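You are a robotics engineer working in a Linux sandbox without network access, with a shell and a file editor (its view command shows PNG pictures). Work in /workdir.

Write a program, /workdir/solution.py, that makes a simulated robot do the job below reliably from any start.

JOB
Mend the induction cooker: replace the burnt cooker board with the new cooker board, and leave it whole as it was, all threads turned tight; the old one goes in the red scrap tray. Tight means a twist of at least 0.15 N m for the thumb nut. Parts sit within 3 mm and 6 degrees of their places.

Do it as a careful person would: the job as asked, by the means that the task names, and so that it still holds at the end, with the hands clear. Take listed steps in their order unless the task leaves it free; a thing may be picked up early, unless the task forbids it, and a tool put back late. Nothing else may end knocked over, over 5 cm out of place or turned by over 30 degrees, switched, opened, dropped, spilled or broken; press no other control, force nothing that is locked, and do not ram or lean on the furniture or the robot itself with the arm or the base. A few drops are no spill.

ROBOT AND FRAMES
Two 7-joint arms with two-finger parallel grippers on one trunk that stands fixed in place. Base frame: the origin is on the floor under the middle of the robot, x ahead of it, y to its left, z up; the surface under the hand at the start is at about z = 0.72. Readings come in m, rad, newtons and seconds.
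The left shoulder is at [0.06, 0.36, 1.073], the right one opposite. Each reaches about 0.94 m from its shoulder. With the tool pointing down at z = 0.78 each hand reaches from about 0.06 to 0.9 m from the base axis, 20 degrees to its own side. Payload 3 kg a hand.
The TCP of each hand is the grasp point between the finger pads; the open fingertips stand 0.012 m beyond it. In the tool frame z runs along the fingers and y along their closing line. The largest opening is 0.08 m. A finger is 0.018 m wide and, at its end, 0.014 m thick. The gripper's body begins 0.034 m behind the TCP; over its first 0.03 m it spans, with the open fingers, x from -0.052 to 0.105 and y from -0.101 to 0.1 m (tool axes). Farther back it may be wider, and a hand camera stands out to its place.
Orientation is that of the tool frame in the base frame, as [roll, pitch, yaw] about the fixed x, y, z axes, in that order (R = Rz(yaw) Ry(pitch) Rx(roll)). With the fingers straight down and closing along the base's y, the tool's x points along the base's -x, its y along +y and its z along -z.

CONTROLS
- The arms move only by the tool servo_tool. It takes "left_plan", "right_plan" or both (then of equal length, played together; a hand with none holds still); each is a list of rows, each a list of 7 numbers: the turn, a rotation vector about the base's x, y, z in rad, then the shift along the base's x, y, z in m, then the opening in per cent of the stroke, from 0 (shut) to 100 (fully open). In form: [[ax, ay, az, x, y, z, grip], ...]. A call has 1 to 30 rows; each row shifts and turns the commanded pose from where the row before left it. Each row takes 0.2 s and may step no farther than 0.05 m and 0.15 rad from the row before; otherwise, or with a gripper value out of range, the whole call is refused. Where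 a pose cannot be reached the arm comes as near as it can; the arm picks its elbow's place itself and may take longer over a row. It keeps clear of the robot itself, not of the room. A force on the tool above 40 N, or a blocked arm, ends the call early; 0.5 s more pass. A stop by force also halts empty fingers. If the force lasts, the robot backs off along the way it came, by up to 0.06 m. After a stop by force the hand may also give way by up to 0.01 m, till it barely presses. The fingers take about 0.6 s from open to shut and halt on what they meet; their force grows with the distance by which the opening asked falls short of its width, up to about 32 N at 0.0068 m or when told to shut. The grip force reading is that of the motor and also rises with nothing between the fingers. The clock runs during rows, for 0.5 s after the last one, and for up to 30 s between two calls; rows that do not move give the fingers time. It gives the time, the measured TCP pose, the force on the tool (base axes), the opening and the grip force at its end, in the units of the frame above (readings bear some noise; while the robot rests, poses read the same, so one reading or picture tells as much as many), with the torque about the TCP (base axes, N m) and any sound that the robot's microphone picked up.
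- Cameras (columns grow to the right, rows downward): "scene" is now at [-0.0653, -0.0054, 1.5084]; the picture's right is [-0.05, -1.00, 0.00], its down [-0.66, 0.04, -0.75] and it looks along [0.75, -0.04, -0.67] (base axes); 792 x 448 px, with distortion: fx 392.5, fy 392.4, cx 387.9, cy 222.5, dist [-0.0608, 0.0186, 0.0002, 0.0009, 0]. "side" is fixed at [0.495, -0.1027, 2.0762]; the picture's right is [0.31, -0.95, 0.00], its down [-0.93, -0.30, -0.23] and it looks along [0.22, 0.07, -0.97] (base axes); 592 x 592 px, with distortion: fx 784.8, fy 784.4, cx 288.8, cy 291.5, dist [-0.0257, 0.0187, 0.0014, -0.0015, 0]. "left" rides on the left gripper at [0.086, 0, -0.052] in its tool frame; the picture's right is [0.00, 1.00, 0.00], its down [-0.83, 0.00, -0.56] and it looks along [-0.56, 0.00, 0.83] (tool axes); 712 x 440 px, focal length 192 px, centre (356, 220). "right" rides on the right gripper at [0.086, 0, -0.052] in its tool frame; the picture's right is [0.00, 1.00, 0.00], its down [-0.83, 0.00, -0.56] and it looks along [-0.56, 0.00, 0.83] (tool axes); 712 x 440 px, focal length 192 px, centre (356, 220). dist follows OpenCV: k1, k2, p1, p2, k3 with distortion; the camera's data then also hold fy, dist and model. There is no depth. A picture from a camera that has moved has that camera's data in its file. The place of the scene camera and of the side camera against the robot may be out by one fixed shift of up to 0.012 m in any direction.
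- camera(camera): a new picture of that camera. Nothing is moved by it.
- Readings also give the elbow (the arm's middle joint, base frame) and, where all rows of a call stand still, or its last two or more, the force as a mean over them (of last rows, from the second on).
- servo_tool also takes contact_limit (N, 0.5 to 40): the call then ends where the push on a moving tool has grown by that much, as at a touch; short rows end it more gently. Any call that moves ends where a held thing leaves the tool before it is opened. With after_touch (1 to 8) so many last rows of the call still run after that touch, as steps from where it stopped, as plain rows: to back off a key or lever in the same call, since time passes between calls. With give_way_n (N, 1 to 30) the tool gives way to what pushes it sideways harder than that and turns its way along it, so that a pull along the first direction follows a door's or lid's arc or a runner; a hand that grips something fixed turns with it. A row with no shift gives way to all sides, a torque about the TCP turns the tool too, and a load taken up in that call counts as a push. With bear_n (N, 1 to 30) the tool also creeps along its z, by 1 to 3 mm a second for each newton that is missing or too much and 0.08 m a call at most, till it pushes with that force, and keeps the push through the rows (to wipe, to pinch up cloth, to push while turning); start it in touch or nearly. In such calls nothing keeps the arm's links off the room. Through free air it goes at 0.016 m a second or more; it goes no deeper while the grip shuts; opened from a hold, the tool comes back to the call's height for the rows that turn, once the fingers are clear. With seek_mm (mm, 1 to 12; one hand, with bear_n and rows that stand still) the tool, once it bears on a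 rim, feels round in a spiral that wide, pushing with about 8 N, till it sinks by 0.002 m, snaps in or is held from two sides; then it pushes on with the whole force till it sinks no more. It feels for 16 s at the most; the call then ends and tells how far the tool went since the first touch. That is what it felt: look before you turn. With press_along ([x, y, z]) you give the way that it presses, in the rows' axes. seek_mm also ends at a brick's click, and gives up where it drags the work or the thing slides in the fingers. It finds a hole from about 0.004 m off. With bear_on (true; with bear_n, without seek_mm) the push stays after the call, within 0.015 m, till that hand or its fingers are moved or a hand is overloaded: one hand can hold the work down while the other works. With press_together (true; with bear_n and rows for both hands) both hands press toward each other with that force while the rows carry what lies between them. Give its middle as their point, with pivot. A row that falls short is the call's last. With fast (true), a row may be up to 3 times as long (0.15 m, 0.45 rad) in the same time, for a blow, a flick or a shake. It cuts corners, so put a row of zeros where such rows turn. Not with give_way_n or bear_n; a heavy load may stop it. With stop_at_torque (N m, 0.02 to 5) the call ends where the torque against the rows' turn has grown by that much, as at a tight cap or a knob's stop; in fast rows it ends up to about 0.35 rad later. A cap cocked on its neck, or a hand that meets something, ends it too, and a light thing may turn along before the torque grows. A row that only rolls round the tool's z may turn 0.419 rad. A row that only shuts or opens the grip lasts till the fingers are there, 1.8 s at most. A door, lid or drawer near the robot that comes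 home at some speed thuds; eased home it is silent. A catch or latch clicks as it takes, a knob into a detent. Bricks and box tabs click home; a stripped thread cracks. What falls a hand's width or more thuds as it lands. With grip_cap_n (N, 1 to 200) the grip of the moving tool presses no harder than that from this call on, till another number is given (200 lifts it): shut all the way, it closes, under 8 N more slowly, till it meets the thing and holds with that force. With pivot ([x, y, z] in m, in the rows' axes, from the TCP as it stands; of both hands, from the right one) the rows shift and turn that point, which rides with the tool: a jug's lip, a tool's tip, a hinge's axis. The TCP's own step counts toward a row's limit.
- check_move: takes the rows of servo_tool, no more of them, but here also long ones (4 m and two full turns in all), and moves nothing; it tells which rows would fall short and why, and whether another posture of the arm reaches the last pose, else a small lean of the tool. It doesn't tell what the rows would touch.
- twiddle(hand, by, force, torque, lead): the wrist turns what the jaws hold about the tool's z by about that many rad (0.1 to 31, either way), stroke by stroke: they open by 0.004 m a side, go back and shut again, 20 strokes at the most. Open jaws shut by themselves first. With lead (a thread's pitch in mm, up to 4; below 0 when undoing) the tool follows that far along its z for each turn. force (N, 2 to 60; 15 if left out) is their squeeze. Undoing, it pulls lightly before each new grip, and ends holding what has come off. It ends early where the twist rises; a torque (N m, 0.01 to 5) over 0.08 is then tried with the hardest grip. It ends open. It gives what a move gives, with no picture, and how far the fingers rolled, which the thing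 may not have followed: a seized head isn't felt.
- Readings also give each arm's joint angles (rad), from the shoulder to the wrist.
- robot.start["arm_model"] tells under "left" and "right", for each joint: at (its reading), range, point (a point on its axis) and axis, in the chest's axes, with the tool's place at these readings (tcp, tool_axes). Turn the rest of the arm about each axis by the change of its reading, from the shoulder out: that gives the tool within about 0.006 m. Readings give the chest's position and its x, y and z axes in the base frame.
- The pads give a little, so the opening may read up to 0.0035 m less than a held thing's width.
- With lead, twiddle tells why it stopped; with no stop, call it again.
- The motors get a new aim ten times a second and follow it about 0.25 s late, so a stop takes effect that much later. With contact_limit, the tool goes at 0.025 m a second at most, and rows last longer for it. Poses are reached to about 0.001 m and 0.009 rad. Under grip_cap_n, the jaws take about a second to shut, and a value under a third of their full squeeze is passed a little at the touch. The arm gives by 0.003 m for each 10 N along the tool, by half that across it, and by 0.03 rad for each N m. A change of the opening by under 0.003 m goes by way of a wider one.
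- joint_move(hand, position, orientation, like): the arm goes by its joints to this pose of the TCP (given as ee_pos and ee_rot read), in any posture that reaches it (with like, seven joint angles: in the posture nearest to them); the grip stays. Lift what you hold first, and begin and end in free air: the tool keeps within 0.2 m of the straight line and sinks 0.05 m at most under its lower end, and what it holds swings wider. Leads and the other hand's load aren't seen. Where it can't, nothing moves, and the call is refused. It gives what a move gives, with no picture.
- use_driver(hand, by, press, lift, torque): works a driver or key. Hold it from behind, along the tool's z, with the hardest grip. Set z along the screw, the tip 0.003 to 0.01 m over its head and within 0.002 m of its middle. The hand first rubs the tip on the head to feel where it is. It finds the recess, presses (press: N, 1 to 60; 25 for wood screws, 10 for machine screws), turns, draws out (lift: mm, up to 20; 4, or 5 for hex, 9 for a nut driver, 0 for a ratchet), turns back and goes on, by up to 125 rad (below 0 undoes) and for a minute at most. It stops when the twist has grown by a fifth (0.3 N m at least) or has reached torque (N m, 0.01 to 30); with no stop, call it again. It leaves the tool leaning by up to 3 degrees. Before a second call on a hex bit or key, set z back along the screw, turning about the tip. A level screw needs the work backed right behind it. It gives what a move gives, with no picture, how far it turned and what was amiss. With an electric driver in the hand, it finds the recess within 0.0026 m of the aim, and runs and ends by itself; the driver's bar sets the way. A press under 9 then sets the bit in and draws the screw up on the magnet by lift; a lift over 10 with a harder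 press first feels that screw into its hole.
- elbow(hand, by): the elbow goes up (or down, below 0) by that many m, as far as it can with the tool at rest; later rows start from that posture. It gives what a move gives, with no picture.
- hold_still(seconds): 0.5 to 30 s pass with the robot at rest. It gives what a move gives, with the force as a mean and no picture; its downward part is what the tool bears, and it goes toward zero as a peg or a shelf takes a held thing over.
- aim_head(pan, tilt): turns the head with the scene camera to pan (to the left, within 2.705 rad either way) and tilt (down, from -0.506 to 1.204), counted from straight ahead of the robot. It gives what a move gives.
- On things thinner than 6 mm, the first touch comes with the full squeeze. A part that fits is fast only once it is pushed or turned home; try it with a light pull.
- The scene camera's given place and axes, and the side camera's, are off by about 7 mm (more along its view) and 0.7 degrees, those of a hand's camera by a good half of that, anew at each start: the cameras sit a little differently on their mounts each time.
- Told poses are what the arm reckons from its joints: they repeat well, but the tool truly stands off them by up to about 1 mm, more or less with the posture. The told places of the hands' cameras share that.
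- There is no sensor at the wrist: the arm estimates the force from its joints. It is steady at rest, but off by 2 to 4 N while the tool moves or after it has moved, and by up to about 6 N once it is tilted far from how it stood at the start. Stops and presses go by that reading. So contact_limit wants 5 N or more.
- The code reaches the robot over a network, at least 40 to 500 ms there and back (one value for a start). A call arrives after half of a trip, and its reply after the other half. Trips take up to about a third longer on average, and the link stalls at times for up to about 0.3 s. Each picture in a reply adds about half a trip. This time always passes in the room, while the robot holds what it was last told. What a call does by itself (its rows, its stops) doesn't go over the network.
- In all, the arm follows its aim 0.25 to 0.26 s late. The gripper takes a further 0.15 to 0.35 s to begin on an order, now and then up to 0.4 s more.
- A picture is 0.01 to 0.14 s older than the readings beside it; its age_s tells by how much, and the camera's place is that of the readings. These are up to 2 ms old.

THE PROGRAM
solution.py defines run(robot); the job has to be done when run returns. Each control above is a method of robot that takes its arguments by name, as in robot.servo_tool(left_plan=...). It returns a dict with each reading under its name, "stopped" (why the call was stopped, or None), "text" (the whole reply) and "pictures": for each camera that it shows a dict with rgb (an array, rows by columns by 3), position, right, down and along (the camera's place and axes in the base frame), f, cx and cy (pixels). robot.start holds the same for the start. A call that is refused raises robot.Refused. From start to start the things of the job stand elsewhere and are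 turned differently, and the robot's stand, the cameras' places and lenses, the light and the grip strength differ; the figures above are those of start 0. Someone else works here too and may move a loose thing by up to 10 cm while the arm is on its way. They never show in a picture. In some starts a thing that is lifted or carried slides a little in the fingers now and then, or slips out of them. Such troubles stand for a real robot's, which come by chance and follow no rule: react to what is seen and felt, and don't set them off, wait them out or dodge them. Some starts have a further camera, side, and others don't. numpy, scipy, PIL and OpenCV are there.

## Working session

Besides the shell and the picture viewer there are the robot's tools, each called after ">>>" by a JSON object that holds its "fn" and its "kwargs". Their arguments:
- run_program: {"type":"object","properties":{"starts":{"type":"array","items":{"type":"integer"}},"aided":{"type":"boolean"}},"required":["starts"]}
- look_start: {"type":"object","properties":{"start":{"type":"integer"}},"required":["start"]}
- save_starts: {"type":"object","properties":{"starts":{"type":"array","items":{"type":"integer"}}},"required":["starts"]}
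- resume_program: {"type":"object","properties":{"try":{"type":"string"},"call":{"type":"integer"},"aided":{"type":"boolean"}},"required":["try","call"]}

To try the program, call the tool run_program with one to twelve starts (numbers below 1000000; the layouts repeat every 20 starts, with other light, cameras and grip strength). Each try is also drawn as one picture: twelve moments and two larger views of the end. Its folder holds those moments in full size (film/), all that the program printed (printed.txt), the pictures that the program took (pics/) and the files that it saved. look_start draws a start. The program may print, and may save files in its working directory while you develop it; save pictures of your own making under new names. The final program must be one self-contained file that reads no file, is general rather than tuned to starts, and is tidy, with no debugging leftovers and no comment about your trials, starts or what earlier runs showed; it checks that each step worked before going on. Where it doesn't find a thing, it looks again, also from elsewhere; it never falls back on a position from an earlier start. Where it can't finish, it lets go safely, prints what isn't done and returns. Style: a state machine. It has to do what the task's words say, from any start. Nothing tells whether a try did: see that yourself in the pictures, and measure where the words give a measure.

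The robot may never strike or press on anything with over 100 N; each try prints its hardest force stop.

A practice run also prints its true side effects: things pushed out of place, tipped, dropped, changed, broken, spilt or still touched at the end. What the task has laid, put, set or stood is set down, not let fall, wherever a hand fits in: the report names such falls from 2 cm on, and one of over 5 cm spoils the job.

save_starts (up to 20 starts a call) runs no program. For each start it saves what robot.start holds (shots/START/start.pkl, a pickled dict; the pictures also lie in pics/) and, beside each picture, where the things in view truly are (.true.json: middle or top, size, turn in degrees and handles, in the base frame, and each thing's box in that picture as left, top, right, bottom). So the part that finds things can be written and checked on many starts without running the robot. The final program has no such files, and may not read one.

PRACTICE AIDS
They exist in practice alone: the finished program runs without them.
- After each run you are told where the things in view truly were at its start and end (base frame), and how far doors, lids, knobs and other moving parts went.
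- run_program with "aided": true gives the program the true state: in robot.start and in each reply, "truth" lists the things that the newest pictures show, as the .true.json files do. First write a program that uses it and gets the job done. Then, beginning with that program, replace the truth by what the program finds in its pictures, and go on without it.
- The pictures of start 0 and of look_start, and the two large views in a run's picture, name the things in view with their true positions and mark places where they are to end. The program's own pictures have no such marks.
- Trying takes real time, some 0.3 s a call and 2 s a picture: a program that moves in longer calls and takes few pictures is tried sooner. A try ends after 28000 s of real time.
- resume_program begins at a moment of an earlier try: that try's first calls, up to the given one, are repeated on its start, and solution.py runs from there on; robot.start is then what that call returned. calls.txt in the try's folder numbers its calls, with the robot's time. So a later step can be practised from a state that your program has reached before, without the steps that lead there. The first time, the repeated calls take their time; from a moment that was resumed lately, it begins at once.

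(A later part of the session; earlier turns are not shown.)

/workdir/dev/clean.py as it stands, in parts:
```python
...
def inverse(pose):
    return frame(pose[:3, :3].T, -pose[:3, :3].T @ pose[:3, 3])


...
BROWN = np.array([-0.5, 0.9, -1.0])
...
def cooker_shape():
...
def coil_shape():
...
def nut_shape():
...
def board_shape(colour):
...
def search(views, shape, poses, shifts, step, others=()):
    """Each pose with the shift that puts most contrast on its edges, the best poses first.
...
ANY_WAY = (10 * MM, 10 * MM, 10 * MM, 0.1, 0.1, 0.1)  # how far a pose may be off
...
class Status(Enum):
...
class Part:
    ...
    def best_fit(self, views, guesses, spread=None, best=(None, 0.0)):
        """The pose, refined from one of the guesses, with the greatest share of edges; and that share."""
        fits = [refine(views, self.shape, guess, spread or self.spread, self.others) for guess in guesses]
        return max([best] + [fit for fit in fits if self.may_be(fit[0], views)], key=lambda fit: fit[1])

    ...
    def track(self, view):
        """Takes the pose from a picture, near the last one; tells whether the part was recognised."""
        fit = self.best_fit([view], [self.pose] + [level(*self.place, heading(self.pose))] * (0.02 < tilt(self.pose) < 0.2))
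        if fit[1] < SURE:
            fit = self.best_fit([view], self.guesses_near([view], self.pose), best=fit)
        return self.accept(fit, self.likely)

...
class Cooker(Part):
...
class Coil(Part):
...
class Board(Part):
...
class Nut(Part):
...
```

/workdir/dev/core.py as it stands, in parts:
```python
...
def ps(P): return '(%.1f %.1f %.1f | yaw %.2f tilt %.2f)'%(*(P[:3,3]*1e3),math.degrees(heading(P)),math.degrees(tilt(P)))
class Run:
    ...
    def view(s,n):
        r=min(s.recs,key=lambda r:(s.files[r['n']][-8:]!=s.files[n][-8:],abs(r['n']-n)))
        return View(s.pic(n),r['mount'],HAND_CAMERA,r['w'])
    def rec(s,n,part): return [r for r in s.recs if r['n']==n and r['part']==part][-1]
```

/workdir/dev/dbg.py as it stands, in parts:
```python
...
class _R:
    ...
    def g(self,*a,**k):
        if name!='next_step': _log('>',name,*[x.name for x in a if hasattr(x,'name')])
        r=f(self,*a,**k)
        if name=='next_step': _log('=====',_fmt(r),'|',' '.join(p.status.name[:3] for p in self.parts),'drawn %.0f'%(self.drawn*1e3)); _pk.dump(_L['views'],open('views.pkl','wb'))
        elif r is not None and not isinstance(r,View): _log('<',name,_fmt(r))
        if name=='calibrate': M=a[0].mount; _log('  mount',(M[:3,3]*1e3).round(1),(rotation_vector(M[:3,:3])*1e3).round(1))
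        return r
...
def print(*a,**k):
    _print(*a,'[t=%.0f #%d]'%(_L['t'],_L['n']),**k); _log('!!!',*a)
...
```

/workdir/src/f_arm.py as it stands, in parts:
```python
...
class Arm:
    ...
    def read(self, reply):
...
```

```bash
cd /workdir && cat src/d_vision.py; cat dev/dbg.py dev/core.py dev/mk.sh dev/drops.py dev/resume.py
```

```text
# ------------------------------------------------------------------ vision

CELL = 2 * MM
GRID = np.dstack(np.meshgrid(np.arange(0.4, 1.06, CELL), np.arange(-0.75, 0.75, CELL), indexing="ij"))


class View:
    """A picture with the pose of its camera and, for a hand camera, of the tool."""

    def __init__(self, picture, mount=np.eye(4), camera_in_tool=None, opening=0.0):
        axes = np.column_stack([picture[name] for name in ("right", "down", "along")])
        self.told = frame(Rotation.from_matrix(axes).as_matrix(), picture["position"])
        self.pose = self.told @ mount
        self.focal = np.array([picture["f"], picture.get("fy", picture["f"])], float)
        self.centre = np.array([picture["cx"], picture["cy"]], float)
        rgb = np.asarray(picture["rgb"], np.float32)
        if any(picture.get("dist", ())):
            lens = np.column_stack([np.diag([*self.focal, 0])[:, :2], [*self.centre, 1]])
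            rgb = cv2.undistort(rgb, lens, np.array(picture["dist"], float))
        self.rgb = cv2.GaussianBlur(rgb, (0, 0), 0.6)
        self.clear = np.zeros(rgb.shape[:2], np.uint8)
        self.clear[4:-4, 4:-4] = 1
        self.opening = opening
        self.tool = None if camera_in_tool is None else self.told @ inverse(camera_in_tool)
        if self.tool is not None:
            for corners in hand_blocks(opening):
                outline = cv2.convexHull(np.int32(self.project(carry(self.tool, corners))))
                cv2.fillConvexPoly(self.clear, outline, 0)
                cv2.polylines(self.clear, [outline], True, 0, 5)

    def pixels(self, local):
        return self.centre + self.focal * local[..., :2] / np.maximum(local[..., 2:], 0.005)

    def project(self, points):
        return self.pixels(carry(inverse(self.pose), points))

    def colours(self, pixels, image=None):
        """Interpolated values at a two-dimensional array of pixel places."""
        image = self.rgb if image is None else image
        return cv2.remap(image, np.float32(pixels), None, cv2.INTER_LINEAR)

    def shows(self, pixels):
        limit = np.array(self.clear.shape[::-1]) - 1
        index = np.clip(np.rint(pixels), 0, limit).astype(int)
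        return self.clear[index[..., 1], index[..., 0]] > 0

    def from_above(self, z):
        """The colours at the points of GRID on a level plane, and which of them are in view."""
        points = np.dstack([GRID, np.full(GRID.shape[:2], z)])
        pixels = self.project(points)
        return self.colours(pixels), self.shows(pixels) & ((points - self.pose[:3, 3]) @ self.pose[:3, 2] > 0.02)

    def cells(self, has_colour, z):
        """Which points of GRID, on a level plane, are seen in a colour."""
        colours, shown = self.from_above(z)
        mask = np.uint8(has_colour(*np.moveaxis(colours + 4.0, 2, 0)) & shown)
        return cv2.morphologyEx(mask, cv2.MORPH_CLOSE, np.ones((3, 3), np.uint8))

    def patches(self, has_colour, z):
        """The middles of the patches of a colour on a level plane, the largest first."""
        mask = cv2.morphologyEx(self.cells(has_colour, z), cv2.MORPH_CLOSE, np.ones((9, 9), np.uint8))
        _, _, sizes, middles = cv2.connectedComponentsWithStats(mask)
        areas = sizes[:, cv2.CC_STAT_AREA] * CELL ** 2
        return [GRID[0, 0] + CELL * middles[i, ::-1] for i in np.argsort(-areas) if i and areas[i] > 0.001]

    def share_of(self, has_colour, points):
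        return has_colour(*(self.colours(self.project(points)[None])[0] + 4.0).T).mean()

    def edges(self, shape, pose, others=()):
        """The visible edge points of a part, with their pixels, outward normals and colours."""
        eye = carry(inverse(pose), self.pose[:3, 3])
        top, foot, along, outward, colour = np.split(shape.edges, 5, axis=1)
        points = np.where(((eye - top) * outward).sum(1, keepdims=True) > 0, foot, top)
        world = carry(pose, points)
        pixels = self.project(world)
        tangent = self.project(carry(pose, points + 0.2 * MM * along)) - pixels
        normal = tangent[:, ::-1] * (1, -1) / (np.linalg.norm(tangent, axis=1, keepdims=True) + 1e-9)
        aside = self.project(carry(pose, points + 0.2 * MM * outward)) - pixels
        normal *= np.sign((normal * aside).sum(1, keepdims=True))
        seen = ~shape.hides(points, eye) & ((world - self.pose[:3, 3]) @ self.pose[:3, 2] > 0.015)
        seen &= self.shows(pixels)
        for other, other_pose in others:
            back = inverse(other_pose)
            seen &= ~other.hides(carry(back, world), carry(back, self.pose[:3, 3]))
        return points[seen], pixels[seen], normal[seen], colour[seen]

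    def match(self, shape, pose, reach, others=()):
        """Where each visible edge point is found along its normal, within `reach` pixels."""
        points, pixels, normal, colour = self.edges(shape, pose, others)
        if not len(points):
            return points, pixels, normal, np.zeros(0)
        steps = np.arange(-reach - 1.5, reach + 1.6, 0.5)
        profile = self.colours(pixels[:, None] + steps[:, None] * normal[:, None])
        slope = excess(profile[:, :-4], profile[:, 4:], colour[:, None])
        contrast = (slope / (profile[:, 2:-2].mean(2) + 25.0))[:, 1:-1]
        before, middle, after = slope[:, :-2], slope[:, 1:-1], slope[:, 2:]
        offsets = steps[3:-3]
        merit = np.sqrt(np.clip(contrast, 0, 0.6)) * np.exp(-0.5 * (offsets / reach) ** 2)
        best = np.argmax(merit * (middle >= before) * (middle > after), axis=1)
        pick = np.arange(len(best)), best
        bend = np.minimum(before[pick] - 2 * middle[pick] + after[pick], -1e-6)
        offset = offsets[best] + 0.25 * np.clip((before[pick] - after[pick]) / bend, -1, 1)
        is_peak = (middle[pick] >= before[pick]) & (middle[pick] > after[pick])
        weight = is_peak * np.clip((contrast[pick] - 0.03) / 0.12, 0, 1)
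        return points, pixels + offset[:, None] * normal, normal, weight


def adjust(place, spread, reaches):
    """Finds the parameters for which shapes agree best with the edges in their views.

    place(parameters) lists (view, camera pose, shape, part pose, other parts);
    spread is how far each parameter may be from zero. Returns the parameters and, for
    each entry, how many edge points were in view and how many of them agree.
    """
    spread = np.asarray(spread, float)
    free = np.flatnonzero(spread)
    values = np.zeros(len(spread))

    def misses(trial):
        return np.concatenate([((view.pixels(carry(inverse(camera) @ pose, points)) - found) * normal).sum(1)
                               for (view, camera, _, pose, _), (points, found, normal, _)
                               in zip(place(trial), matches)])

    for reach in reaches:
        matches = []
        for view, camera, shape, pose, others in place(values):
            view.pose = camera
            matches.append(view.match(shape, pose, reach, others))
        strength = np.concatenate([match[3] for match in matches])
        miss = misses(values)
        slopes = np.column_stack([(misses(values + 1e-5 * row) - miss) / 1e-5 for row in np.eye(len(values))[free]])
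        step = np.zeros(len(free))
        for _ in range(6):
            weight = strength / (1 + ((miss + slopes @ step) / (0.3 * reach)) ** 2) ** 1.5
            system = slopes.T @ (slopes * weight[:, None]) + np.diag(spread[free] ** -2)
            step = -np.linalg.solve(system, slopes.T @ (weight * miss) + values[free] / spread[free] ** 2)
        values[free] += step
    agree = strength * (np.abs(misses(values)) < 0.9)
    ends = np.cumsum([len(match[3]) for match in matches])[:-1]
    return values, np.array([(len(part), part.sum()) for part in np.split(agree, ends)])


def refine(views, shape, pose, spread, others=(), reaches=(5, 4, 3, 2, 2, 1.5)):
    """The pose of a part near the given one, and the share of its edges that bear it out."""
    def place(step):
        return [(view, view.pose, shape, nudged(pose, step), others) for view in views]

    step, counts = adjust(place, spread, reaches)
    seen, agree = counts.sum(0)
    return nudged(pose, step), agree / max(seen, 0.15 * len(shape.edges) * len(views))


def square(radius, step):
    """Level shifts that fill a square."""
    line = np.arange(-round(radius / step), round(radius / step) + 1) * step
    return np.array([(x, y, 0.0) for x in line for y in line])


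def search(views, shape, poses, shifts, step, others=()):
    """Each pose with the shift that puts most contrast on its edges, the best poses first.

    `step` is how far the best of these may still be from the truth.
    """
    scores = np.zeros((len(poses), len(shifts)))
    for view in views:
        scale = view.focal[0] * step / np.linalg.norm(poses[0][:3, 3] + shifts.mean(0) - view.pose[:3, 3])
        soft = cv2.GaussianBlur(view.rgb, (0, 0), max(0.5, 0.5 * scale))
        for score, pose in zip(scores, poses):
            points, _, normal, colour = view.edges(shape, pose, others)
            if len(points) > 0.1 * len(shape.edges):
                pixels = view.project(carry(pose, points) + shifts[:, None])
                inner, outer = (view.colours(pixels + side * max(1.0, scale) * normal, soft) for side in (-1, 1))
                contrast = excess(inner, outer, colour) / ((inner + outer).mean(2) / 2 + 25.0)
                score += (np.clip(contrast, -0.1, 0.3) * view.shows(pixels)).mean(1)
    return [level(*shifts[scores[i].argmax()]) @ poses[i] for i in np.argsort(-scores.max(1))]


# ===== dev instrumentation =====
import pickle as _pk, time as _tm
_L={'t':0,'n':0,'truth':[],'views':[],'pic':None,'depth':0}
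def _ps(P): return 'None' if P is None else '(%.1f %.1f %.1f y%.1f t%.1f)'%(*(P[:3,3]*1e3),math.degrees(heading(P)),math.degrees(tilt(P)))
_LOG=open('dbg.txt','w')
def _log(*a): _print('%6.1f #%d'%(_L['t'],_L['n']),*a,file=_LOG,flush=True)
class _R:
    def __init__(s,r): s.r=r; s.start=r.start; s.Refused=r.Refused
    def __getattr__(s,k):
        def f(**kw):
            r=getattr(s.r,k)(**kw); _L['n']+=1
            if 't' in r: _L['t']=r['t']
            if k=='camera': _L['truth']=r.get('truth',[]); _L['pic']=_L['n']
            else:
                h='left' if 'left_plan' in kw else 'right'
                ex=[l for l in r['text'].split('\n') if l and not l.startswith(('left','right','chest','head','t:','stops so far'))]
                _log('   .',h[0],len(kw.get(h+'_plan',[])),[round(x*1e3,1) for x in r[h+'_ee_pos']],'F',r[h+'_force'],'Tz',r[h+'_ft_torque'][2],'w',r[h+'_gripper_width'],*[e[:150] for e in ex])
            return r
        return f
_TN={'cooker':'opened induction cooker','tray':'red scrap tray','coil':'heating coil','burnt board':'burnt cooker board','new board':'new cooker board'}
def _truth(part):
    c=[t for t in _L['truth'] if t['name']==_TN.get(part.name,'thumb nut')]
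    if not c or part.pose is None: return ''
    t=min(c,key=lambda t:gap(t['centre'],part.place)); return 'true(%d %d %d y%d t%d)'%(t['centre'][0]*1e3+.5,math.floor(t['centre'][1]*1e3+.5),t['foot_top_z'][0]*1e3+.5,(t['yaw']+270)%360-180,t['tilt'])
_look=Arm.look
def _lk(self):
    v=_look(self); v.n=_L['pic']; return v
Arm.look=_lk
_bf=Part.best_fit
def _b(self,views,*a,**k):
    _L['vs']=views; return _bf(self,views,*a,**k)
Part.best_fit=_b
_acc=Part.accept
def _a(self,fit,least=LIKELY):
    g=self.pose; ok=_acc(self,fit,least); vs=_L.get('vs',[])
    _log('  see',self.name,ok,_ps(fit[0]),'%.2f/%.2f'%(fit[1],least),[v.n for v in vs],_truth(self))
    if vs: _L['views'].append(dict(n=vs[-1].n,ns=[v.n for v in vs],part=self.name,mount=inverse(vs[-1].told)@vs[-1].pose,w=vs[-1].opening,guess=g,pose=fit[0],ok=ok,share=fit[1],others=[(p.name,p.pose) for p in self.neighbours]))
    _L['vs']=[]
    return ok
Part.accept=_a
def _fmt(r):
    if isinstance(r,np.ndarray) and r.shape==(4,4): return _ps(r)
    if isinstance(r,tuple): return ' '.join(_fmt(x) for x in r)
    if isinstance(r,(float,np.floating)): return '%.4f'%r
    return getattr(r,'name',None) or str(r)
def _wrap(cls,name):
    f=getattr(cls,name)
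    def g(self,*a,**k):
        if name!='next_step': _log('>',name,*[x.name for x in a if hasattr(x,'name')])
        r=f(self,*a,**k)
        if name=='next_step': _log('=====',_fmt(r),'|',' '.join(p.status.name[:3] for p in self.parts),'drawn %.0f'%(self.drawn*1e3)); _pk.dump(_L['views'],open('views.pkl','wb'))
        elif r is not None and not isinstance(r,View): _log('<',name,_fmt(r))
        if name=='calibrate': M=a[0].mount; _log('  mount',(M[:3,3]*1e3).round(1),(rotation_vector(M[:3,:3])*1e3).round(1))
        return r
    setattr(cls,name,g)
for _n in 'next_step locate calibrate free_spot grip_for pick line_up rest_height set_down insert centre_on let_go slide_cooker lay_down'.split(): _wrap(Job,_n)
for _n in 'comes_free felt_twist'.split(): _wrap(Arm,_n)
_print=print
def print(*a,**k):
    _print(*a,'[t=%.0f #%d]'%(_L['t'],_L['n']),**k); _log('!!!',*a)
_HOOKS=[]
def run(robot):
    j=Job(_R(robot))
    for h in _HOOKS: h(j)
    try: j.run()
    finally: _pk.dump(_L['views'],open('views.pkl','wb'))
import pickle, json, sys, glob, os
sys.path.insert(0,'/workdir/dev')
for f in sorted(glob.glob('/workdir/src/*.py')): exec(open(f).read())
from PIL import Image
import cam as C
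np.set_printoptions(linewidth=200,suppress=True)
K=frame(Rotation.from_matrix(np.array([[0,1,0],[-0.8269,0,-0.5624],[-0.5624,0,0.8269]]).T).as_matrix(),(0.0865,0,-0.0517))
def overlay(view,items,k=2,crop=None,reach=2):
    im=cv2.resize(np.uint8(np.clip(view.rgb*1.2,0,255)),None,fx=k,fy=k,interpolation=cv2.INTER_CUBIC)
    cs,_=cv2.findContours(cv2.resize(view.clear,None,fx=k,fy=k,interpolation=cv2.INTER_NEAREST),cv2.RETR_LIST,cv2.CHAIN_APPROX_NONE); cv2.drawContours(im,cs,-1,(255,255,0),1)
    for i,(shape,pose) in enumerate(items):
        pts,found,normal,w=view.match(shape,pose,reach,items[:i]+items[i+1:])
        px=view.project(carry(pose,pts)); e=((px-found)*normal).sum(1)
        for p,ee,ww in zip(px,e,w):
            col=(0,255,0) if abs(ee)<0.7 and ww>.3 else (255,0,255) if ww>.3 else (255,0,0)
            cv2.circle(im,tuple(np.int32(((p+.5)*k-.5)*16)),16,col,-1,cv2.LINE_AA,4)
    if crop: im=im[int(crop[1]*k):int(crop[3]*k),int(crop[0]*k):int(crop[2]*k)]
    return im
def logs(s,run='011'): return pickle.load(open(f'/workdir/runs/{run}_start{s}/log.pkl','rb'))
def tr(L,name):
    for e in L[::-1]:
        for t in e['truth']:
            if t['name']==name: return t
def ps(P): return '(%.1f %.1f %.1f | yaw %.2f tilt %.2f)'%(*(P[:3,3]*1e3),math.degrees(heading(P)),math.degrees(tilt(P)))
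class Run:
    def __init__(s,name):
        s.d='/workdir/runs/'+name; s.recs=pickle.load(open(s.d+'/views.pkl','rb'))
        calls=[int(l.split()[0]) for l in open(s.d+'/calls.txt') if l[0].isdigit() and 'camera' in l]
        files=[f for f in sorted(glob.glob(s.d+'/pics/*.png'),key=lambda f:int(os.path.basename(f).split('_')[0])) if not os.path.basename(f).startswith('000')]
        s.files=dict(zip(calls,files))
    def pic(s,n):
        f=s.files[n]; p=json.load(open(f[:-4]+'.json')); p['rgb']=np.array(Image.open(f).convert('RGB')); return p
    def view(s,n):
        r=min(s.recs,key=lambda r:(s.files[r['n']][-8:]!=s.files[n][-8:],abs(r['n']-n)))
        return View(s.pic(n),r['mount'],HAND_CAMERA,r['w'])
    def rec(s,n,part): return [r for r in s.recs if r['n']==n and r['part']==part][-1]
#!/bin/bash
cd /workdir; cat src/*.py > dev/clean.py
if [ "$1" = clean ]; then cp dev/clean.py solution.py; else cat dev/clean.py dev/dbg.py $1 > solution.py; fi
python -m py_compile solution.py && wc -l solution.py

def _drops(j):
    import random
    rng=random.Random(int(abs(j.arms[0].robot.start['right_ee_pos'][0])*1e5)+_SEED); done=set(); bring=j.bring
    def f(arm,goal):
        part=arm.load
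        if part.name in done or len(done)>=4 or rng.random()>_P.get(part.name,0.2): return bring(arm,goal)
        done.add(part.name); play=arm.play
        def p(rows,**k):
            arm.play=play
            n=rng.randrange(0,max(1,len(rows)-2)); _print('DROP',part.name,n,len(rows),'#%d'%_L['n']); _log('!!! DROP',part.name,n,len(rows))
            r=arm.robot.servo_tool(**{arm.name+'_plan':np.array((rows[:n]+[r[:6]+[min(100,(arm.load_width+0.012)/0.08*100)] for r in rows[n:n+2]])[-30:]).tolist()})
            arm.read(r); arm.aim=arm.measured; arm.opening=arm.width; arm.give_up_load(Status.LOST)
            raise Setback('practice drop')
        arm.play=p
        try: return bring(arm,goal)
        finally: arm.play=play
    j.bring=f
_SEED=0; _P={'coil':0.45,'burnt board':0.5,'new board':0.45}
_HOOKS.append(_drops)
"""resume.py RUN CALL [stop-state] : builds solution.py that takes up the job's state at a ===== line."""
import sys,pickle,re,subprocess,numpy as np
name,call=sys.argv[1],int(sys.argv[2]); extra=open(sys.argv[3]).read() if len(sys.argv)>3 else ''
d='/workdir/runs/'+name; recs=pickle.load(open(d+'/views.pkl','rb'))
log=open(d+'/dbg.txt').read().split('\n')
line=[l for l in log if '=====' in l and int(l.split()[1][1:])<=call][-1]; print(line)
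st=line.split('|')[1].split(); drawn=float(st[-1])/1e3
poses={}
for r in recs:
    if r['n']<=call:
        poses.update({n:p for n,p in r['others']})
        if r['ok']: poses[r['part']]=r['pose']
exec(open('/workdir/dev/core.py').read()); R=Run(name); mounts={}
for r in recs:
    if r['n']>28 and r['n'] in R.files: mounts.setdefault('left' if 'left' in R.files[r['n']][-9:] else 'right',r['mount'].tolist())
open('/tmp/x.py','w').write(f'''
def _resume(j):
    _L['n']={call}
    P={ {n:p.tolist() for n,p in poses.items()} }; M={mounts}
    for a in j.arms: a.mount=np.array(M[a.name]); a.opening=a.width
    for p,s in zip(j.parts,{st[:8]}):
        p.status=[x for x in Status if x.name[:3]==s][0]
        if p.name in P: p.pose=np.array(P[p.name])
    j.drawn={drawn}
    for a in j.arms:
        a.bare=np.ones(GRID.shape[:2],bool)
_HOOKS.append(_resume)
'''+extra)
subprocess.run(['/workdir/dev/mk.sh','/tmp/x.py'])
```

```bash
cd /workdir && cat > dev/pulls.py <<'E'
import re,glob,sys,numpy as np
rows=[]
for f in sorted(sum([glob.glob(f'runs/{r}_start*/dbg.txt') for r in sys.argv[1:]],[])):
    L=open(f).read().split('\n'); prev=None; state=''
    mv=lambda l:re.search(r'\. +[lr] (\d+) \[([^\]]*)\] F \[([^\]]*)\] Tz (\S+) w (\S+)',l)
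    for i,l in enumerate(L):
        if '=====' in l: state=l.split('=====')[1].split()[0]
        if '> comes_free' in l:
            a=[mv(x) for x in L[:i] if mv(x)][-1]; j=i+1; b=mv(L[j])
            res=[x for x in L[i:i+5] if '< comes_free' in x]
            if not b or not res: continue
            z=float(b[2].split(',')[2])-float(a[2].split(',')[2]); fa=float(a[3].split(',')[2]); fb=float(b[3].split(',')[2])
            nx=[mv(x) for x in L[j+1:j+6] if mv(x)]
            fn=float(nx[0][3].split(',')[2]) if nx else 0
            rows.append((f.split('/')[1],l.split()[1],state,'True' in res[0],z,fa,fb,fn,float(a[2].split(',')[2])))
for st in sorted({r[2] for r in rows}):
  for v in (True,False):
    R=[r for r in rows if r[2]==st and r[3]==v]
    if R:
        A=np.array([r[4:] for r in R]); print(st,v,len(R)); 
        for n,c in (('rise',A[:,0]),('F0',A[:,1]),('F1',A[:,2]),('dF',A[:,2]-A[:,1]),('Fnext',A[:,3])): print('   ',n,np.percentile(c,[0,2,10,50,90,98,100]).round(1))
print([r for r in rows if r[3] and (r[4]<2.2 or r[6]<-4)])
print([r for r in rows if not r[3] and (r[4]>1.3)])
E
python dev/pulls.py 015 021
```

```text
SCRAP True 4
    rise [2.1 2.1 2.2 2.4 2.8 3.  3. ]
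    F0 [2.4 2.4 2.5 3.  3.9 4.1 4.2]
    F1 [0.7 0.8 1.2 2.6 3.2 3.3 3.3]
    dF [-1.7 -1.7 -1.5 -1.  -0.1  0.1  0.2]
    Fnext [0. 0. 0. 0. 0. 0. 0.]
SCREW_ON True 1
    rise [2.3 2.3 2.3 2.3 2.3 2.3 2.3]
    F0 [-5.4 -5.4 -5.4 -5.4 -5.4 -5.4 -5.4]
    F1 [-7.2 -7.2 -7.2 -7.2 -7.2 -7.2 -7.2]
    dF [-1.8 -1.8 -1.8 -1.8 -1.8 -1.8 -1.8]
    Fnext [-1.2 -1.2 -1.2 -1.2 -1.2 -1.2 -1.2]
SCREW_ON False 60
    rise [-0.2  0.   0.   0.   0.2  0.5  0.8]
    F0 [-4.9 -4.5 -4.1 -1.6 -0.1  0.7  1. ]
    F1 [-10.3  -9.1  -7.7  -6.   -4.6  -4.3  -4.2]
    dF [-7.2 -7.1 -5.4 -4.6 -2.9 -2.6 -1.9]
    Fnext [-6.5 -6.1 -4.7 -2.3 -0.8 -0.2 -0.1]
UNSCREW True 71
    rise [1.7 1.8 2.  2.4 3.1 3.4 3.6]
    F0 [-7.7 -6.5 -1.3  0.2  1.1  1.8  2.1]
    F1 [-9.6 -9.5 -1.9 -0.6  0.8  1.1  1.9]
    dF [-6.7 -3.2 -1.7 -0.5  0.3  0.8  1. ]
    Fnext [-12.3  -4.3  -2.1  -0.8   0.3   0.9   1.1]
UNSCREW False 325
    rise [-0.4  0.   0.   0.   0.4  1.1  1.7]
    F0 [-7.2 -3.5 -2.   0.   1.4  2.5  3.3]
    F1 [-10.7  -9.2  -7.9  -5.9  -3.8  -2.4  -0.5]
    dF [-8.6 -8.  -7.5 -5.6 -4.1 -2.8  0.4]
    Fnext [-7.  -5.5 -3.5 -0.6  1.2  2.3  4. ]
[('015_start21', '#204', 'UNSCREW', True, 1.6999999999999318, -0.3, -0.7, -2.1, 789.2), ('015_start23', '#90', 'UNSCREW', True, 1.8999999999999773, -0.5, -0.9, -0.3, 787.2), ('015_start27', '#205', 'UNSCREW', True, 1.7999999999999545, 0.6, -0.1, 1.1, 788.1), ('015_start27', '#524', 'SCREW_ON', True, 2.2999999999999545, -5.4, -7.2, -1.2, 786.7), ('015_start28', '#147', 'UNSCREW', True, 2.1000000000000227, 0.7, -0.6, -1.8, 787.4), ('015_start30', '#94', 'UNSCREW', True, 2.0, -1.0, -1.5, -1.2, 788.4), ('015_start31', '#204', 'UNSCREW', True, 2.0, -0.4, -1.2, -1.4, 788.4), ('015_start36', '#90', 'UNSCREW', True, 1.8999999999999773, -1.1, -2.1, -2.4, 787.6), ('015_start37',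 '#147', 'UNSCREW', True, 2.199999999999932, -1.1, -1.6, -1.3, 786.2), ('015_start39', '#147', 'UNSCREW', True, 2.199999999999932, -0.1, 0.4, -0.8, 787.6), ('021_start40', '#92', 'UNSCREW', True, 2.0, -0.4, -1.0, -0.6, 788.5), ('021_start40', '#228', 'UNSCREW', True, 2.1000000000000227, 0.8, -1.5, 0.8, 788.0), ('021_start42', '#153', 'UNSCREW', True, 2.0, 1.5, 1.1, -0.1, 787.4), ('021_start44', '#94', 'UNSCREW', True, 2.199999999999932, -1.3, -1.7, -1.6, 787.7), ('021_start45', '#92', 'UNSCREW', True, 2.1000000000000227, 1.1, -0.2, -1.8, 787.3), ('021_start45', '#149', 'UNSCREW', True, 2.1000000000000227, -0.9, -1.0, -0.9, 785.8), ('021_start47', '#79', 'UNSCREW', True, 1.8999999999999773, -2.8, -9.5, -12.3, 784.7), ('021_start47', '#87', 'UNSCREW', True, 2.7000000000000455, -6.9, -9.5, 0, 787.9), ('021_start47', '#93', 'UNSCREW', True, 2.3999999999999773, -7.7, -9.4, 0, 789.7), ('021_start47', '#99', 'UNSCREW', True, 2.400000000000091, -6.0, -9.6, 0, 790.8), ('021_start47', '#159', 'UNSCREW', True, 1.7999999999999545, -1.0, -1.2, -4.2, 787.5), ('021_start52', '#211', 'UNSCREW', True, 2.099999999999909, -0.4, -1.7, -2.5, 787.7), ('021_start55', '#207', 'UNSCREW', True, 1.8000000000000682, -0.7, 0.3, -0.6, 787.3), ('021_start58', '#92', 'UNSCREW', True, 2.1000000000000227, -1.3, -1.6, -1.6, 788.1), ('021_start58', '#349', 'SCRAP', True, 2.1000000000000227, 2.6, 2.8, 0, 770.1), ('021_start59', '#151', 'UNSCREW', True, 2.199999999999932, 0.8, 0.8, -0.8, 787.2), ('021_start59', '#209', 'UNSCREW', True, 2.199999999999932, 1.2, 0.1, -1.2, 787.2)]
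[('015_start20', '#178', 'UNSCREW', False, 1.599999999999909, -1.6, -6.3, -4.4, 782.7), ('015_start30', '#90', 'UNSCREW', False, 1.599999999999909, -1.3, -0.9, -0.4, 787.7), ('021_start40', '#68', 'UNSCREW', False, 1.400000000000091, -4.3, -7.7, -6.8, 783.8), ('021_start47', '#105', 'UNSCREW', False, 1.7000000000000455, -7.2, -9.8, -6.0, 792.0)]
```

```bash
cd /workdir && sed -n '/#5[0-9] /,/#86 /p' runs/021_start47/dbg.txt | cut -c1-170 | head -90
```

```text
 101.6 #50    . r 8 [488.4, -89.9, 755.5] F [-2.8, -5.5, 2.1] Tz -0.06 w 0.0029
 103.4 #51    . r 1 [488.4, -89.9, 755.5] F [1.0, -0.7, -1.8] Tz -0.07 w 0.0179
 105.0 #52    . r 4 [489.6, -89.4, 774.2] F [0.6, 0.5, -2.7] Tz -0.11 w 0.0179
 105.0 #52 > locate right cooker
 108.2 #53    . r 12 [619.5, -92.4, 839.4] F [-2.5, -0.3, -1.0] Tz -0.08 w 0.0798
 108.2 #54   see cooker True (621.6 -92.4 719.8 y-1.0 t0.0) 0.80/0.50 [54] true(621 -92 720 y-1 t0)
 108.2 #54 ===== UNSCREW right thumb nut | LOO LOO LOO MOU MOU MOU MOU MOU drawn 124
 112.1 #55    . r 9 [517.6, -380.2, 957.9] F [-1.2, -1.6, -0.9] Tz -0.08 w 0.0798
 112.1 #56 > free_spot right right thumb nut
 112.1 #56 < free_spot [ 0.588 -0.302]
 112.1 #56 > locate right cooker
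 116.0 #57    . r 9 [619.4, -94.4, 839.2] F [-0.3, -0.4, -0.9] Tz -0.02 w 0.0798
 116.0 #58   see cooker True (621.9 -92.3 719.9 y-1.1 t0.0) 0.78/0.50 [58] true(621 -92 720 y-1 t0)
 121.0 #59    . r 15 [681.4, -174.0, 797.9] F [-0.9, -1.1, -0.8] Tz -0.1 w 0.0302
 121.0 #59 > centre_on right right thumb nut
 121.0 #60   see cooker True (622.3 -91.4 720.0 y-1.1 t0.0) 0.82/0.50 [60] true(621 -92 720 y-1 t0)
 121.0 #60   see right thumb nut True (683.9 -171.6 764.0 y-1.1 t0.0) 0.85/0.50 [60] true(684 -171 764 y-1 t0)
 122.8 #61    . r 2 [684.2, -172.1, 798.0] F [-2.1, -1.8, -1.8] Tz -0.08 w 0.0302
 122.8 #61 < centre_on -0.0000
 124.8 #62    . r 6 [684.1, -172.2, 779.4] F [-0.2, 0.5, 1.7] Tz -0.05 w 0.0302
 124.8 #62 > centre_on right right thumb nut
 124.8 #63   see cooker True (622.6 -91.4 720.1 y-1.1 t0.0) 0.76/0.50 [63] true(621 -92 720 y-1 t0)
 124.8 #63   see right thumb nut True (684.2 -171.7 764.1 y-1.1 t0.0) 0.75/0.50 [63] true(684 -171 764 y-1 t0)
 126.3 #64    . r 1 [684.1, -172.2, 780.8] F [-0.5, -0.9, 0.5] Tz 0.01 w 0.0302
 126.3 #64 < centre_on 0.0001
 129.7 #65    . r 11 [684.6, -172.2, 780.9] F [2.4, -3.6, -5.3] Tz -0.09 w 0.0206
 133.7 #66    . r 11 [684.1, -172.4, 782.4] F [-2.1, -0.2, 0.3] Tz -0.01 w 0.0286
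 136.9 #67    . r 11 [683.7, -172.1, 782.5] F [-1.2, -1.2, -0.6] Tz -0.15 w 0.0214
 140.3 #68    . r 11 [684.3, -172.2, 782.5] F [-1.8, 0.3, -0.9] Tz 0.04 w 0.0294
 144.4 #69    . r 11 [683.8, -172.4, 783.0] F [1.4, 0.9, -3.2] Tz -0.01 w 0.021
 148.4 #70    . r 11 [684.1, -172.9, 783.3] F [1.0, -0.2, -1.4] Tz -0.02 w 0.029
 148.4 #70 > centre_on right right thumb nut
 148.4 #71   see cooker True (622.3 -91.2 720.1 y-1.2 t0.0) 0.79/0.50 [71] true(621 -92 720 y-1 t0)
 148.4 #71   see right thumb nut True (683.8 -171.6 766.1 y-1.2 t0.0) 0.81/0.50 [71] true(683 -171 766 y-38 t0)
 149.9 #72    . r 1 [683.8, -171.8, 782.3] F [0.5, -0.7, 1.2] Tz 0.04 w 0.029
 149.9 #72 < centre_on 0.0020
 153.1 #73    . r 11 [684.3, -172.1, 782.8] F [1.5, -3.4, -2.3] Tz -0.03 w 0.0206
 156.5 #74    . r 11 [683.8, -171.2, 783.3] F [-0.6, -0.7, -1.2] Tz 0.02 w 0.0286
 159.9 #75    . r 11 [684.7, -172.1, 784.1] F [0.5, -2.2, -5.4] Tz 0.04 w 0.0214
 159.9 #75 > comes_free
 161.2 #76    . r 2 [684.5, -172.2, 784.3] F [0.4, -1.6, -10.7] Tz 0.01 w 0.0214
 162.2 #77    . r 1 [684.5, -172.2, 784.1] F [-1.5, -1.7, -6.4] Tz -0.05 w 0.0214
 162.2 #77 < comes_free False
 165.5 #78    . r 11 [684.7, -172.1, 785.1] F [-1.7, 1.3, -1.5] Tz -0.04 w 0.0294
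 169.7 #79    . r 11 [683.9, -172.1, 784.7] F [1.4, -1.2, -2.8] Tz -0.04 w 0.021
 169.7 #79 > comes_free
 170.9 #80    . r 2 [683.8, -171.5, 786.6] F [1.9, -0.7, -9.5] Tz -0.18 w 0.021
 170.9 #80 < comes_free True
 173.3 #81    . r 8 [683.9, -170.7, 804.0] F [-0.3, 1.4, -12.3] Tz -0.22 w 0.0208
 173.3 #82   see right thumb nut True (683.6 -170.4 786.6 y165.7 t0.0) 0.71/0.50 [82] true(683 -170 786 y-70 t4)
 173.3 #82 > lay_down right
 173.3 #82 > free_spot right right thumb nut
 173.3 #82 < free_spot [ 0.588 -0.302]
 173.3 #82 > set_down right
 178.8 #83    . r 21 [585.3, -303.2, 804.1] F [-0.6, 1.4, -10.1] Tz 0.0 w 0.021
 178.8 #84   see right thumb nut True (585.2 -302.7 784.8 y0.3 t0.0) 0.65/0.50 [84] true(585 -303 784 y126 t5)
 180.3 #85    . r 1 [585.5, -303.6, 804.1] F [-1.2, 1.1, -11.8] Tz -0.01 w 0.021
 182.7 #86    . r 20 [585.9, -306.1, 788.0] F [-0.8, -3.0, -8.0] Tz -0.11 w 0.0206 stopped in row 8 (right hand): the force on the tool changed by as much as was asked; t
```

```bash
cd /workdir && cat > /tmp/t.py <<'E'
exec(open('dev/core.py').read())
import re
def mk(R,rec):
    parts=[]; P={'cooker':Cooker(parts,'cooker',cooker_shape(),is_copper),'coil':Coil(parts,'coil',coil_shape(),is_copper),'burnt board':Board(parts,'burnt board',board_shape(BROWN),is_brown)}
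    for n in ('right','front','left'): P[n+' thumb nut']=Nut(parts,n+' thumb nut',nut_shape(),is_brass)
    for n,p in rec['others']+[(rec['part'],rec['pose'])]:
        if n in P: P[n].pose=p; P[n].status=Status.LOOSE
    return P
for name in ['021_start47','021_start40','021_start42','015_start27','015_start21','015_start30']:
    R=Run(name); L=open(R.d+'/dbg.txt').read().split('\n')
    ns=[int(l.split()[1][1:])+2 for i,l in enumerate(L) if '< comes_free True' in l]
    for n in ns:
        rs=[r for r in R.recs if r['n']==n and 'nut' in r['part']]
        if not rs: continue
        P=mk(R,rs[0]); v=R.view(n); c=P['cooker']; p0=c.pose
        f=c.best_fit([v],[p0]); g=c.best_fit([v],[p0],ANY_WAY); ok=c.track(v)
        print(name,n,ps(p0),'| fit %.2f'%f[1],ps(inverse(p0)@f[0]),'| any %.2f'%g[1],ps(inverse(p0)@g[0]),ok,ps(inverse(p0)@c.pose))
E
python /tmp/t.py; grep -h -A3 '> lay_down' runs/015_start2[0-3]/dbg.txt | grep -c . ; for s in 20 21 23; do grep -B2 -h 'see coil True' runs/015_start$s/dbg.txt | grep -E 'w 0.02[3-6]' | awk '{print $12}' | tr '\n' ' '; echo;  grep -h -E ' \. .*w 0.0(39|40)' runs/015_start$s/dbg.txt | awk '{print $12}' | tr '\n' ' '; echo; done
```

```text
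021_start47 82 (622.3 -91.2 720.1 | yaw -1.18 tilt 0.00) | fit 0.15 (-0.6 -2.1 0.2 | yaw 0.48 tilt 0.02) | any 0.25 (2.5 -1.6 2.6 | yaw 0.14 tilt 1.96) False (0.0 0.0 0.0 | yaw 0.00 tilt 0.00)
021_start47 90 (622.3 -91.2 720.1 | yaw -1.18 tilt 0.00) | fit 0.14 (2.6 -0.4 -0.0 | yaw -0.50 tilt 0.01) | any 0.15 (-0.1 -3.1 -1.4 | yaw -1.18 tilt 2.25) False (0.0 0.0 0.0 | yaw 0.00 tilt 0.00)
021_start47 96 (622.3 -91.2 720.1 | yaw -1.18 tilt 0.00) | fit 0.15 (-2.5 0.5 -0.0 | yaw 1.17 tilt 0.01) | any 0.16 (-1.0 -1.9 1.9 | yaw -0.89 tilt 0.81) False (0.0 0.0 0.0 | yaw 0.00 tilt 0.00)
021_start47 102 (622.3 -91.2 720.1 | yaw -1.18 tilt 0.00) | fit 0.12 (-0.5 -1.5 0.0 | yaw 0.31 tilt 0.00) | any 0.14 (3.0 -1.5 2.6 | yaw 0.97 tilt 1.33) False (0.0 0.0 0.0 | yaw 0.00 tilt 0.00)
021_start47 162 (577.7 -281.2 720.3 | yaw -35.23 tilt 0.00) | fit 0.87 (0.4 -0.3 -0.4 | yaw -0.06 tilt 0.06) | any 0.86 (0.1 0.0 -0.7 | yaw -0.03 tilt 0.32) True (0.4 -0.3 -0.4 | yaw -0.06 tilt 0.06)
021_start40 95 (674.5 9.7 720.2 | yaw -0.35 tilt 0.00) | fit 0.90 (0.2 0.1 0.2 | yaw -0.01 tilt 0.06) | any 0.89 (0.1 0.0 0.2 | yaw -0.02 tilt 0.26) True (0.2 0.1 0.2 | yaw -0.01 tilt 0.06)
021_start40 176 (673.3 9.7 720.1 | yaw -0.50 tilt 0.00) | fit 0.91 (0.1 -0.3 -0.0 | yaw 0.07 tilt 0.07) | any 0.91 (0.1 -0.3 -0.0 | yaw 0.07 tilt 0.12) True (0.1 -0.3 -0.0 | yaw 0.07 tilt 0.07)
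021_start40 231 (672.8 7.8 720.9 | yaw -0.57 tilt 0.00) | fit 0.85 (-0.7 -0.2 -0.8 | yaw -0.05 tilt 0.10) | any 0.85 (-0.7 -0.1 -0.7 | yaw -0.06 tilt 0.34) True (-0.7 -0.2 -0.8 | yaw -0.05 tilt 0.10)
021_start42 99 (675.1 7.8 720.0 | yaw -0.42 tilt 0.00) | fit 0.90 (0.9 0.7 0.1 | yaw -0.41 tilt 0.05) | any 0.90 (0.9 0.7 0.1 | yaw -0.41 tilt 0.10) True (0.9 0.7 0.1 | yaw -0.41 tilt 0.05)
021_start42 156 (673.7 8.3 720.3 | yaw -0.26 tilt 0.00) | fit 0.96 (0.8 -0.6 0.3 | yaw -0.35 tilt 0.03) | any 0.97 (0.7 -0.4 0.3 | yaw -0.32 tilt 0.09) True (0.8 -0.6 0.3 | yaw -0.35 tilt 0.03)
021_start42 234 (674.9 5.5 720.7 | yaw -0.40 tilt 0.00) | fit 0.88 (-1.0 0.3 -0.4 | yaw -0.33 tilt 0.07) | any 0.89 (-1.1 0.3 -0.3 | yaw -0.39 tilt 0.23) True (-1.0 0.3 -0.4 | yaw -0.33 tilt 0.07)
015_start27 94 (628.0 -91.2 720.2 | yaw -0.78 tilt 0.00) | fit 0.84 (-0.4 0.3 -0.1 | yaw 0.03 tilt 0.06) | any 0.88 (-0.5 0.3 -0.4 | yaw -0.01 tilt 0.25) True (-0.4 0.3 -0.1 | yaw 0.03 tilt 0.06)
015_start27 151 (625.6 -92.0 720.4 | yaw -0.44 tilt 0.00) | fit 0.89 (-0.4 -0.1 -0.0 | yaw 0.02 tilt 0.05) | any 0.89 (-0.4 -0.2 -0.0 | yaw -0.01 tilt 0.11) True (-0.4 -0.1 -0.0 | yaw 0.02 tilt 0.05)
015_start27 208 (623.5 -91.0 720.1 | yaw 0.24 tilt 0.00) | fit 0.89 (-0.1 -0.1 -0.3 | yaw -0.02 tilt 0.04) | any 0.91 (-0.0 -0.1 -0.3 | yaw -0.03 tilt 0.10) True (-0.1 -0.1 -0.3 | yaw -0.02 tilt 0.04)
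015_start27 527 (627.0 -89.8 720.2 | yaw -0.86 tilt 0.00) | fit 0.88 (0.2 -1.1 0.0 | yaw -0.07 tilt 0.05) | any 0.90 (0.2 -1.1 -0.2 | yaw -0.09 tilt 0.15) True (0.2 -1.1 0.0 | yaw -0.07 tilt 0.05)
015_start21 93 (672.8 8.7 720.8 | yaw -0.29 tilt 0.00) | fit 0.88 (-0.3 0.7 -0.5 | yaw -0.11 tilt 0.02) | any 0.91 (-0.3 0.6 -0.7 | yaw -0.12 tilt 0.08) True (-0.3 0.7 -0.5 | yaw -0.11 tilt 0.02)
015_start21 150 (672.4 8.8 720.6 | yaw -0.54 tilt 0.00) | fit 0.92 (-0.6 0.6 -0.5 | yaw 0.01 tilt 0.07) | any 0.92 (-0.7 0.7 -0.5 | yaw 0.02 tilt 0.11) True (-0.6 0.6 -0.5 | yaw 0.01 tilt 0.07)
015_start21 207 (671.6 10.2 720.2 | yaw -0.38 tilt 0.00) | fit 0.95 (-0.1 0.5 0.3 | yaw -0.17 tilt 0.04) | any 0.95 (-0.2 0.4 0.4 | yaw -0.23 tilt 0.14) True (-0.1 0.5 0.3 | yaw -0.17 tilt 0.04)
015_start30 97 (674.7 7.9 720.3 | yaw -0.67 tilt 0.00) | fit 0.86 (0.1 -0.3 -0.1 | yaw -0.19 tilt 0.08) | any 0.85 (-0.0 -0.3 -0.2 | yaw -0.21 tilt 0.24) True (0.1 -0.3 -0.1 | yaw -0.19 tilt 0.08)
015_start30 154 (674.9 8.1 720.3 | yaw -1.19 tilt 0.00) | fit 0.91 (-0.4 -0.1 -0.4 | yaw -0.06 tilt 0.06) | any 0.90 (-0.4 -0.0 -0.5 | yaw -0.04 tilt 0.13) True (-0.4 -0.1 -0.4 | yaw -0.06 tilt 0.06)
015_start30 209 (673.7 7.3 720.7 | yaw -1.04 tilt 0.00) | fit 0.83 (-0.6 -0.2 -0.6 | yaw -0.29 tilt 0.05) | any 0.84 (-0.7 -0.1 -0.6 | yaw -0.32 tilt 0.14) True (-0.6 -0.2 -0.6 | yaw -0.29 tilt 0.05)
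64
0.9] -3.5] -2.9] 1.1] -3.1] -3.3] -2.7] -2.0] 
1.7] -0.4] 0.7] -1.4] -0.6] -1.3] -1.7] -0.9] 1.3] -1.2] -4.0] -2.2] -1.6] -0.9] -2.0] -1.7] -2.4] -0.9] -0.1] 0.7] 1.5] 0.1] -0.6] 
1.0] -4.3] -1.8] 2.5] -2.9] -3.4] -4.2] -2.6] -2.8] -3.3] -2.5] -1.8] 
1.8] 1.4] 1.1] -1.8] -1.0] 0.6] -4.0] -2.0] -1.4] -1.2] -1.2] 1.0] 1.7] -0.5] 0.0] -0.1] 0.0] -1.1] -0.5] 1.9] -0.5] -0.7] 0.4] 1.9] -3.1] 
1.4] -2.9] -2.5] -1.2] -3.5] -3.8] -3.6] -3.0] -2.7] -2.9] 
0.4] -1.1] 1.2] 1.0] -0.5] 0.0] -0.7] -1.3] -0.9] -1.2] -1.4] -0.2] 0.7] 0.3] -1.2] -3.3] -2.5] -1.3] 0.6] 0.2] -2.4] -2.6] -2.0] -1.2] -1.2] -0.8] -1.3] -2.7] -2.4] -1.5] -1.0] -0.8] -0.7] -0.4] 0.4] 
```

```bash
cd /workdir && grep -v '   \. ' runs/021_start41/dbg.txt | cut -c1-170 | head -30; ls runs/021_start41/pics | head -30
```

```text
   0.0 #0 ===== SURVEY cooker | LOS LOS LOS LOS LOS LOS LOS LOS drawn 0
   6.2 #4   see cooker True (756.8 5.4 712.4 y0.3 t0.5) 0.90/0.60 [4] true(745 10 720 y0 t0)
   6.2 #4 > calibrate right
  22.4 #15 !!! While trying to survey the cooker: the views of the right camera do not agree
  22.4 #15 > let_go right
  22.4 #15 > let_go left
  22.4 #15 > let_go right
  22.4 #15 > let_go left
  22.4 #15 > let_go right
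  22.4 #15 > let_go left
  22.4 #15 ===== SURVEY cooker | LOS LOS LOS LOS LOS LOS LOS LOS drawn 0
  30.6 #18   see cooker True (755.6 5.6 711.4 y0.2 t0.4) 0.90/0.60 [18] true(745 10 720 y0 t0)
  30.6 #18 > calibrate right
  48.0 #30 !!! While trying to survey the cooker: the views of the right camera do not agree
  48.0 #30 > let_go right
  48.0 #30 > let_go left
  48.0 #30 > let_go right
  48.0 #30 > let_go left
  48.0 #30 > let_go right
  48.0 #30 > let_go left
  48.0 #30 ===== SURVEY cooker | LOS LOS LOS LOS LOS LOS LOS LOS drawn 0
  56.5 #33   see cooker True (756.5 5.0 712.4 y0.1 t0.4) 0.89/0.60 [33] true(745 10 720 y0 t0)
  56.5 #33 > calibrate right
  72.5 #44 !!! While trying to survey the cooker: the views of the right camera do not agree
  72.5 #44 > let_go right
  72.5 #44 > let_go left
  72.5 #44 > let_go right
  72.5 #44 > let_go left
  72.5 #44 > let_go right
  72.5 #44 > let_go left
000_left.json
000_left.png
000_right.json
000_right.png
000_scene.json
000_scene.png
000_side.json
000_side.png
005_right.json
005_right.png
007_right.json
007_right.png
010_right.json
010_right.png
012_right.json
012_right.png
016_right.json
016_right.png
019_right.json
019_right.png
023_right.json
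023_right.png
026_right.json
026_right.png
028_right.json
028_right.png
030_right.json
030_right.png
033_right.json
033_right.png
```

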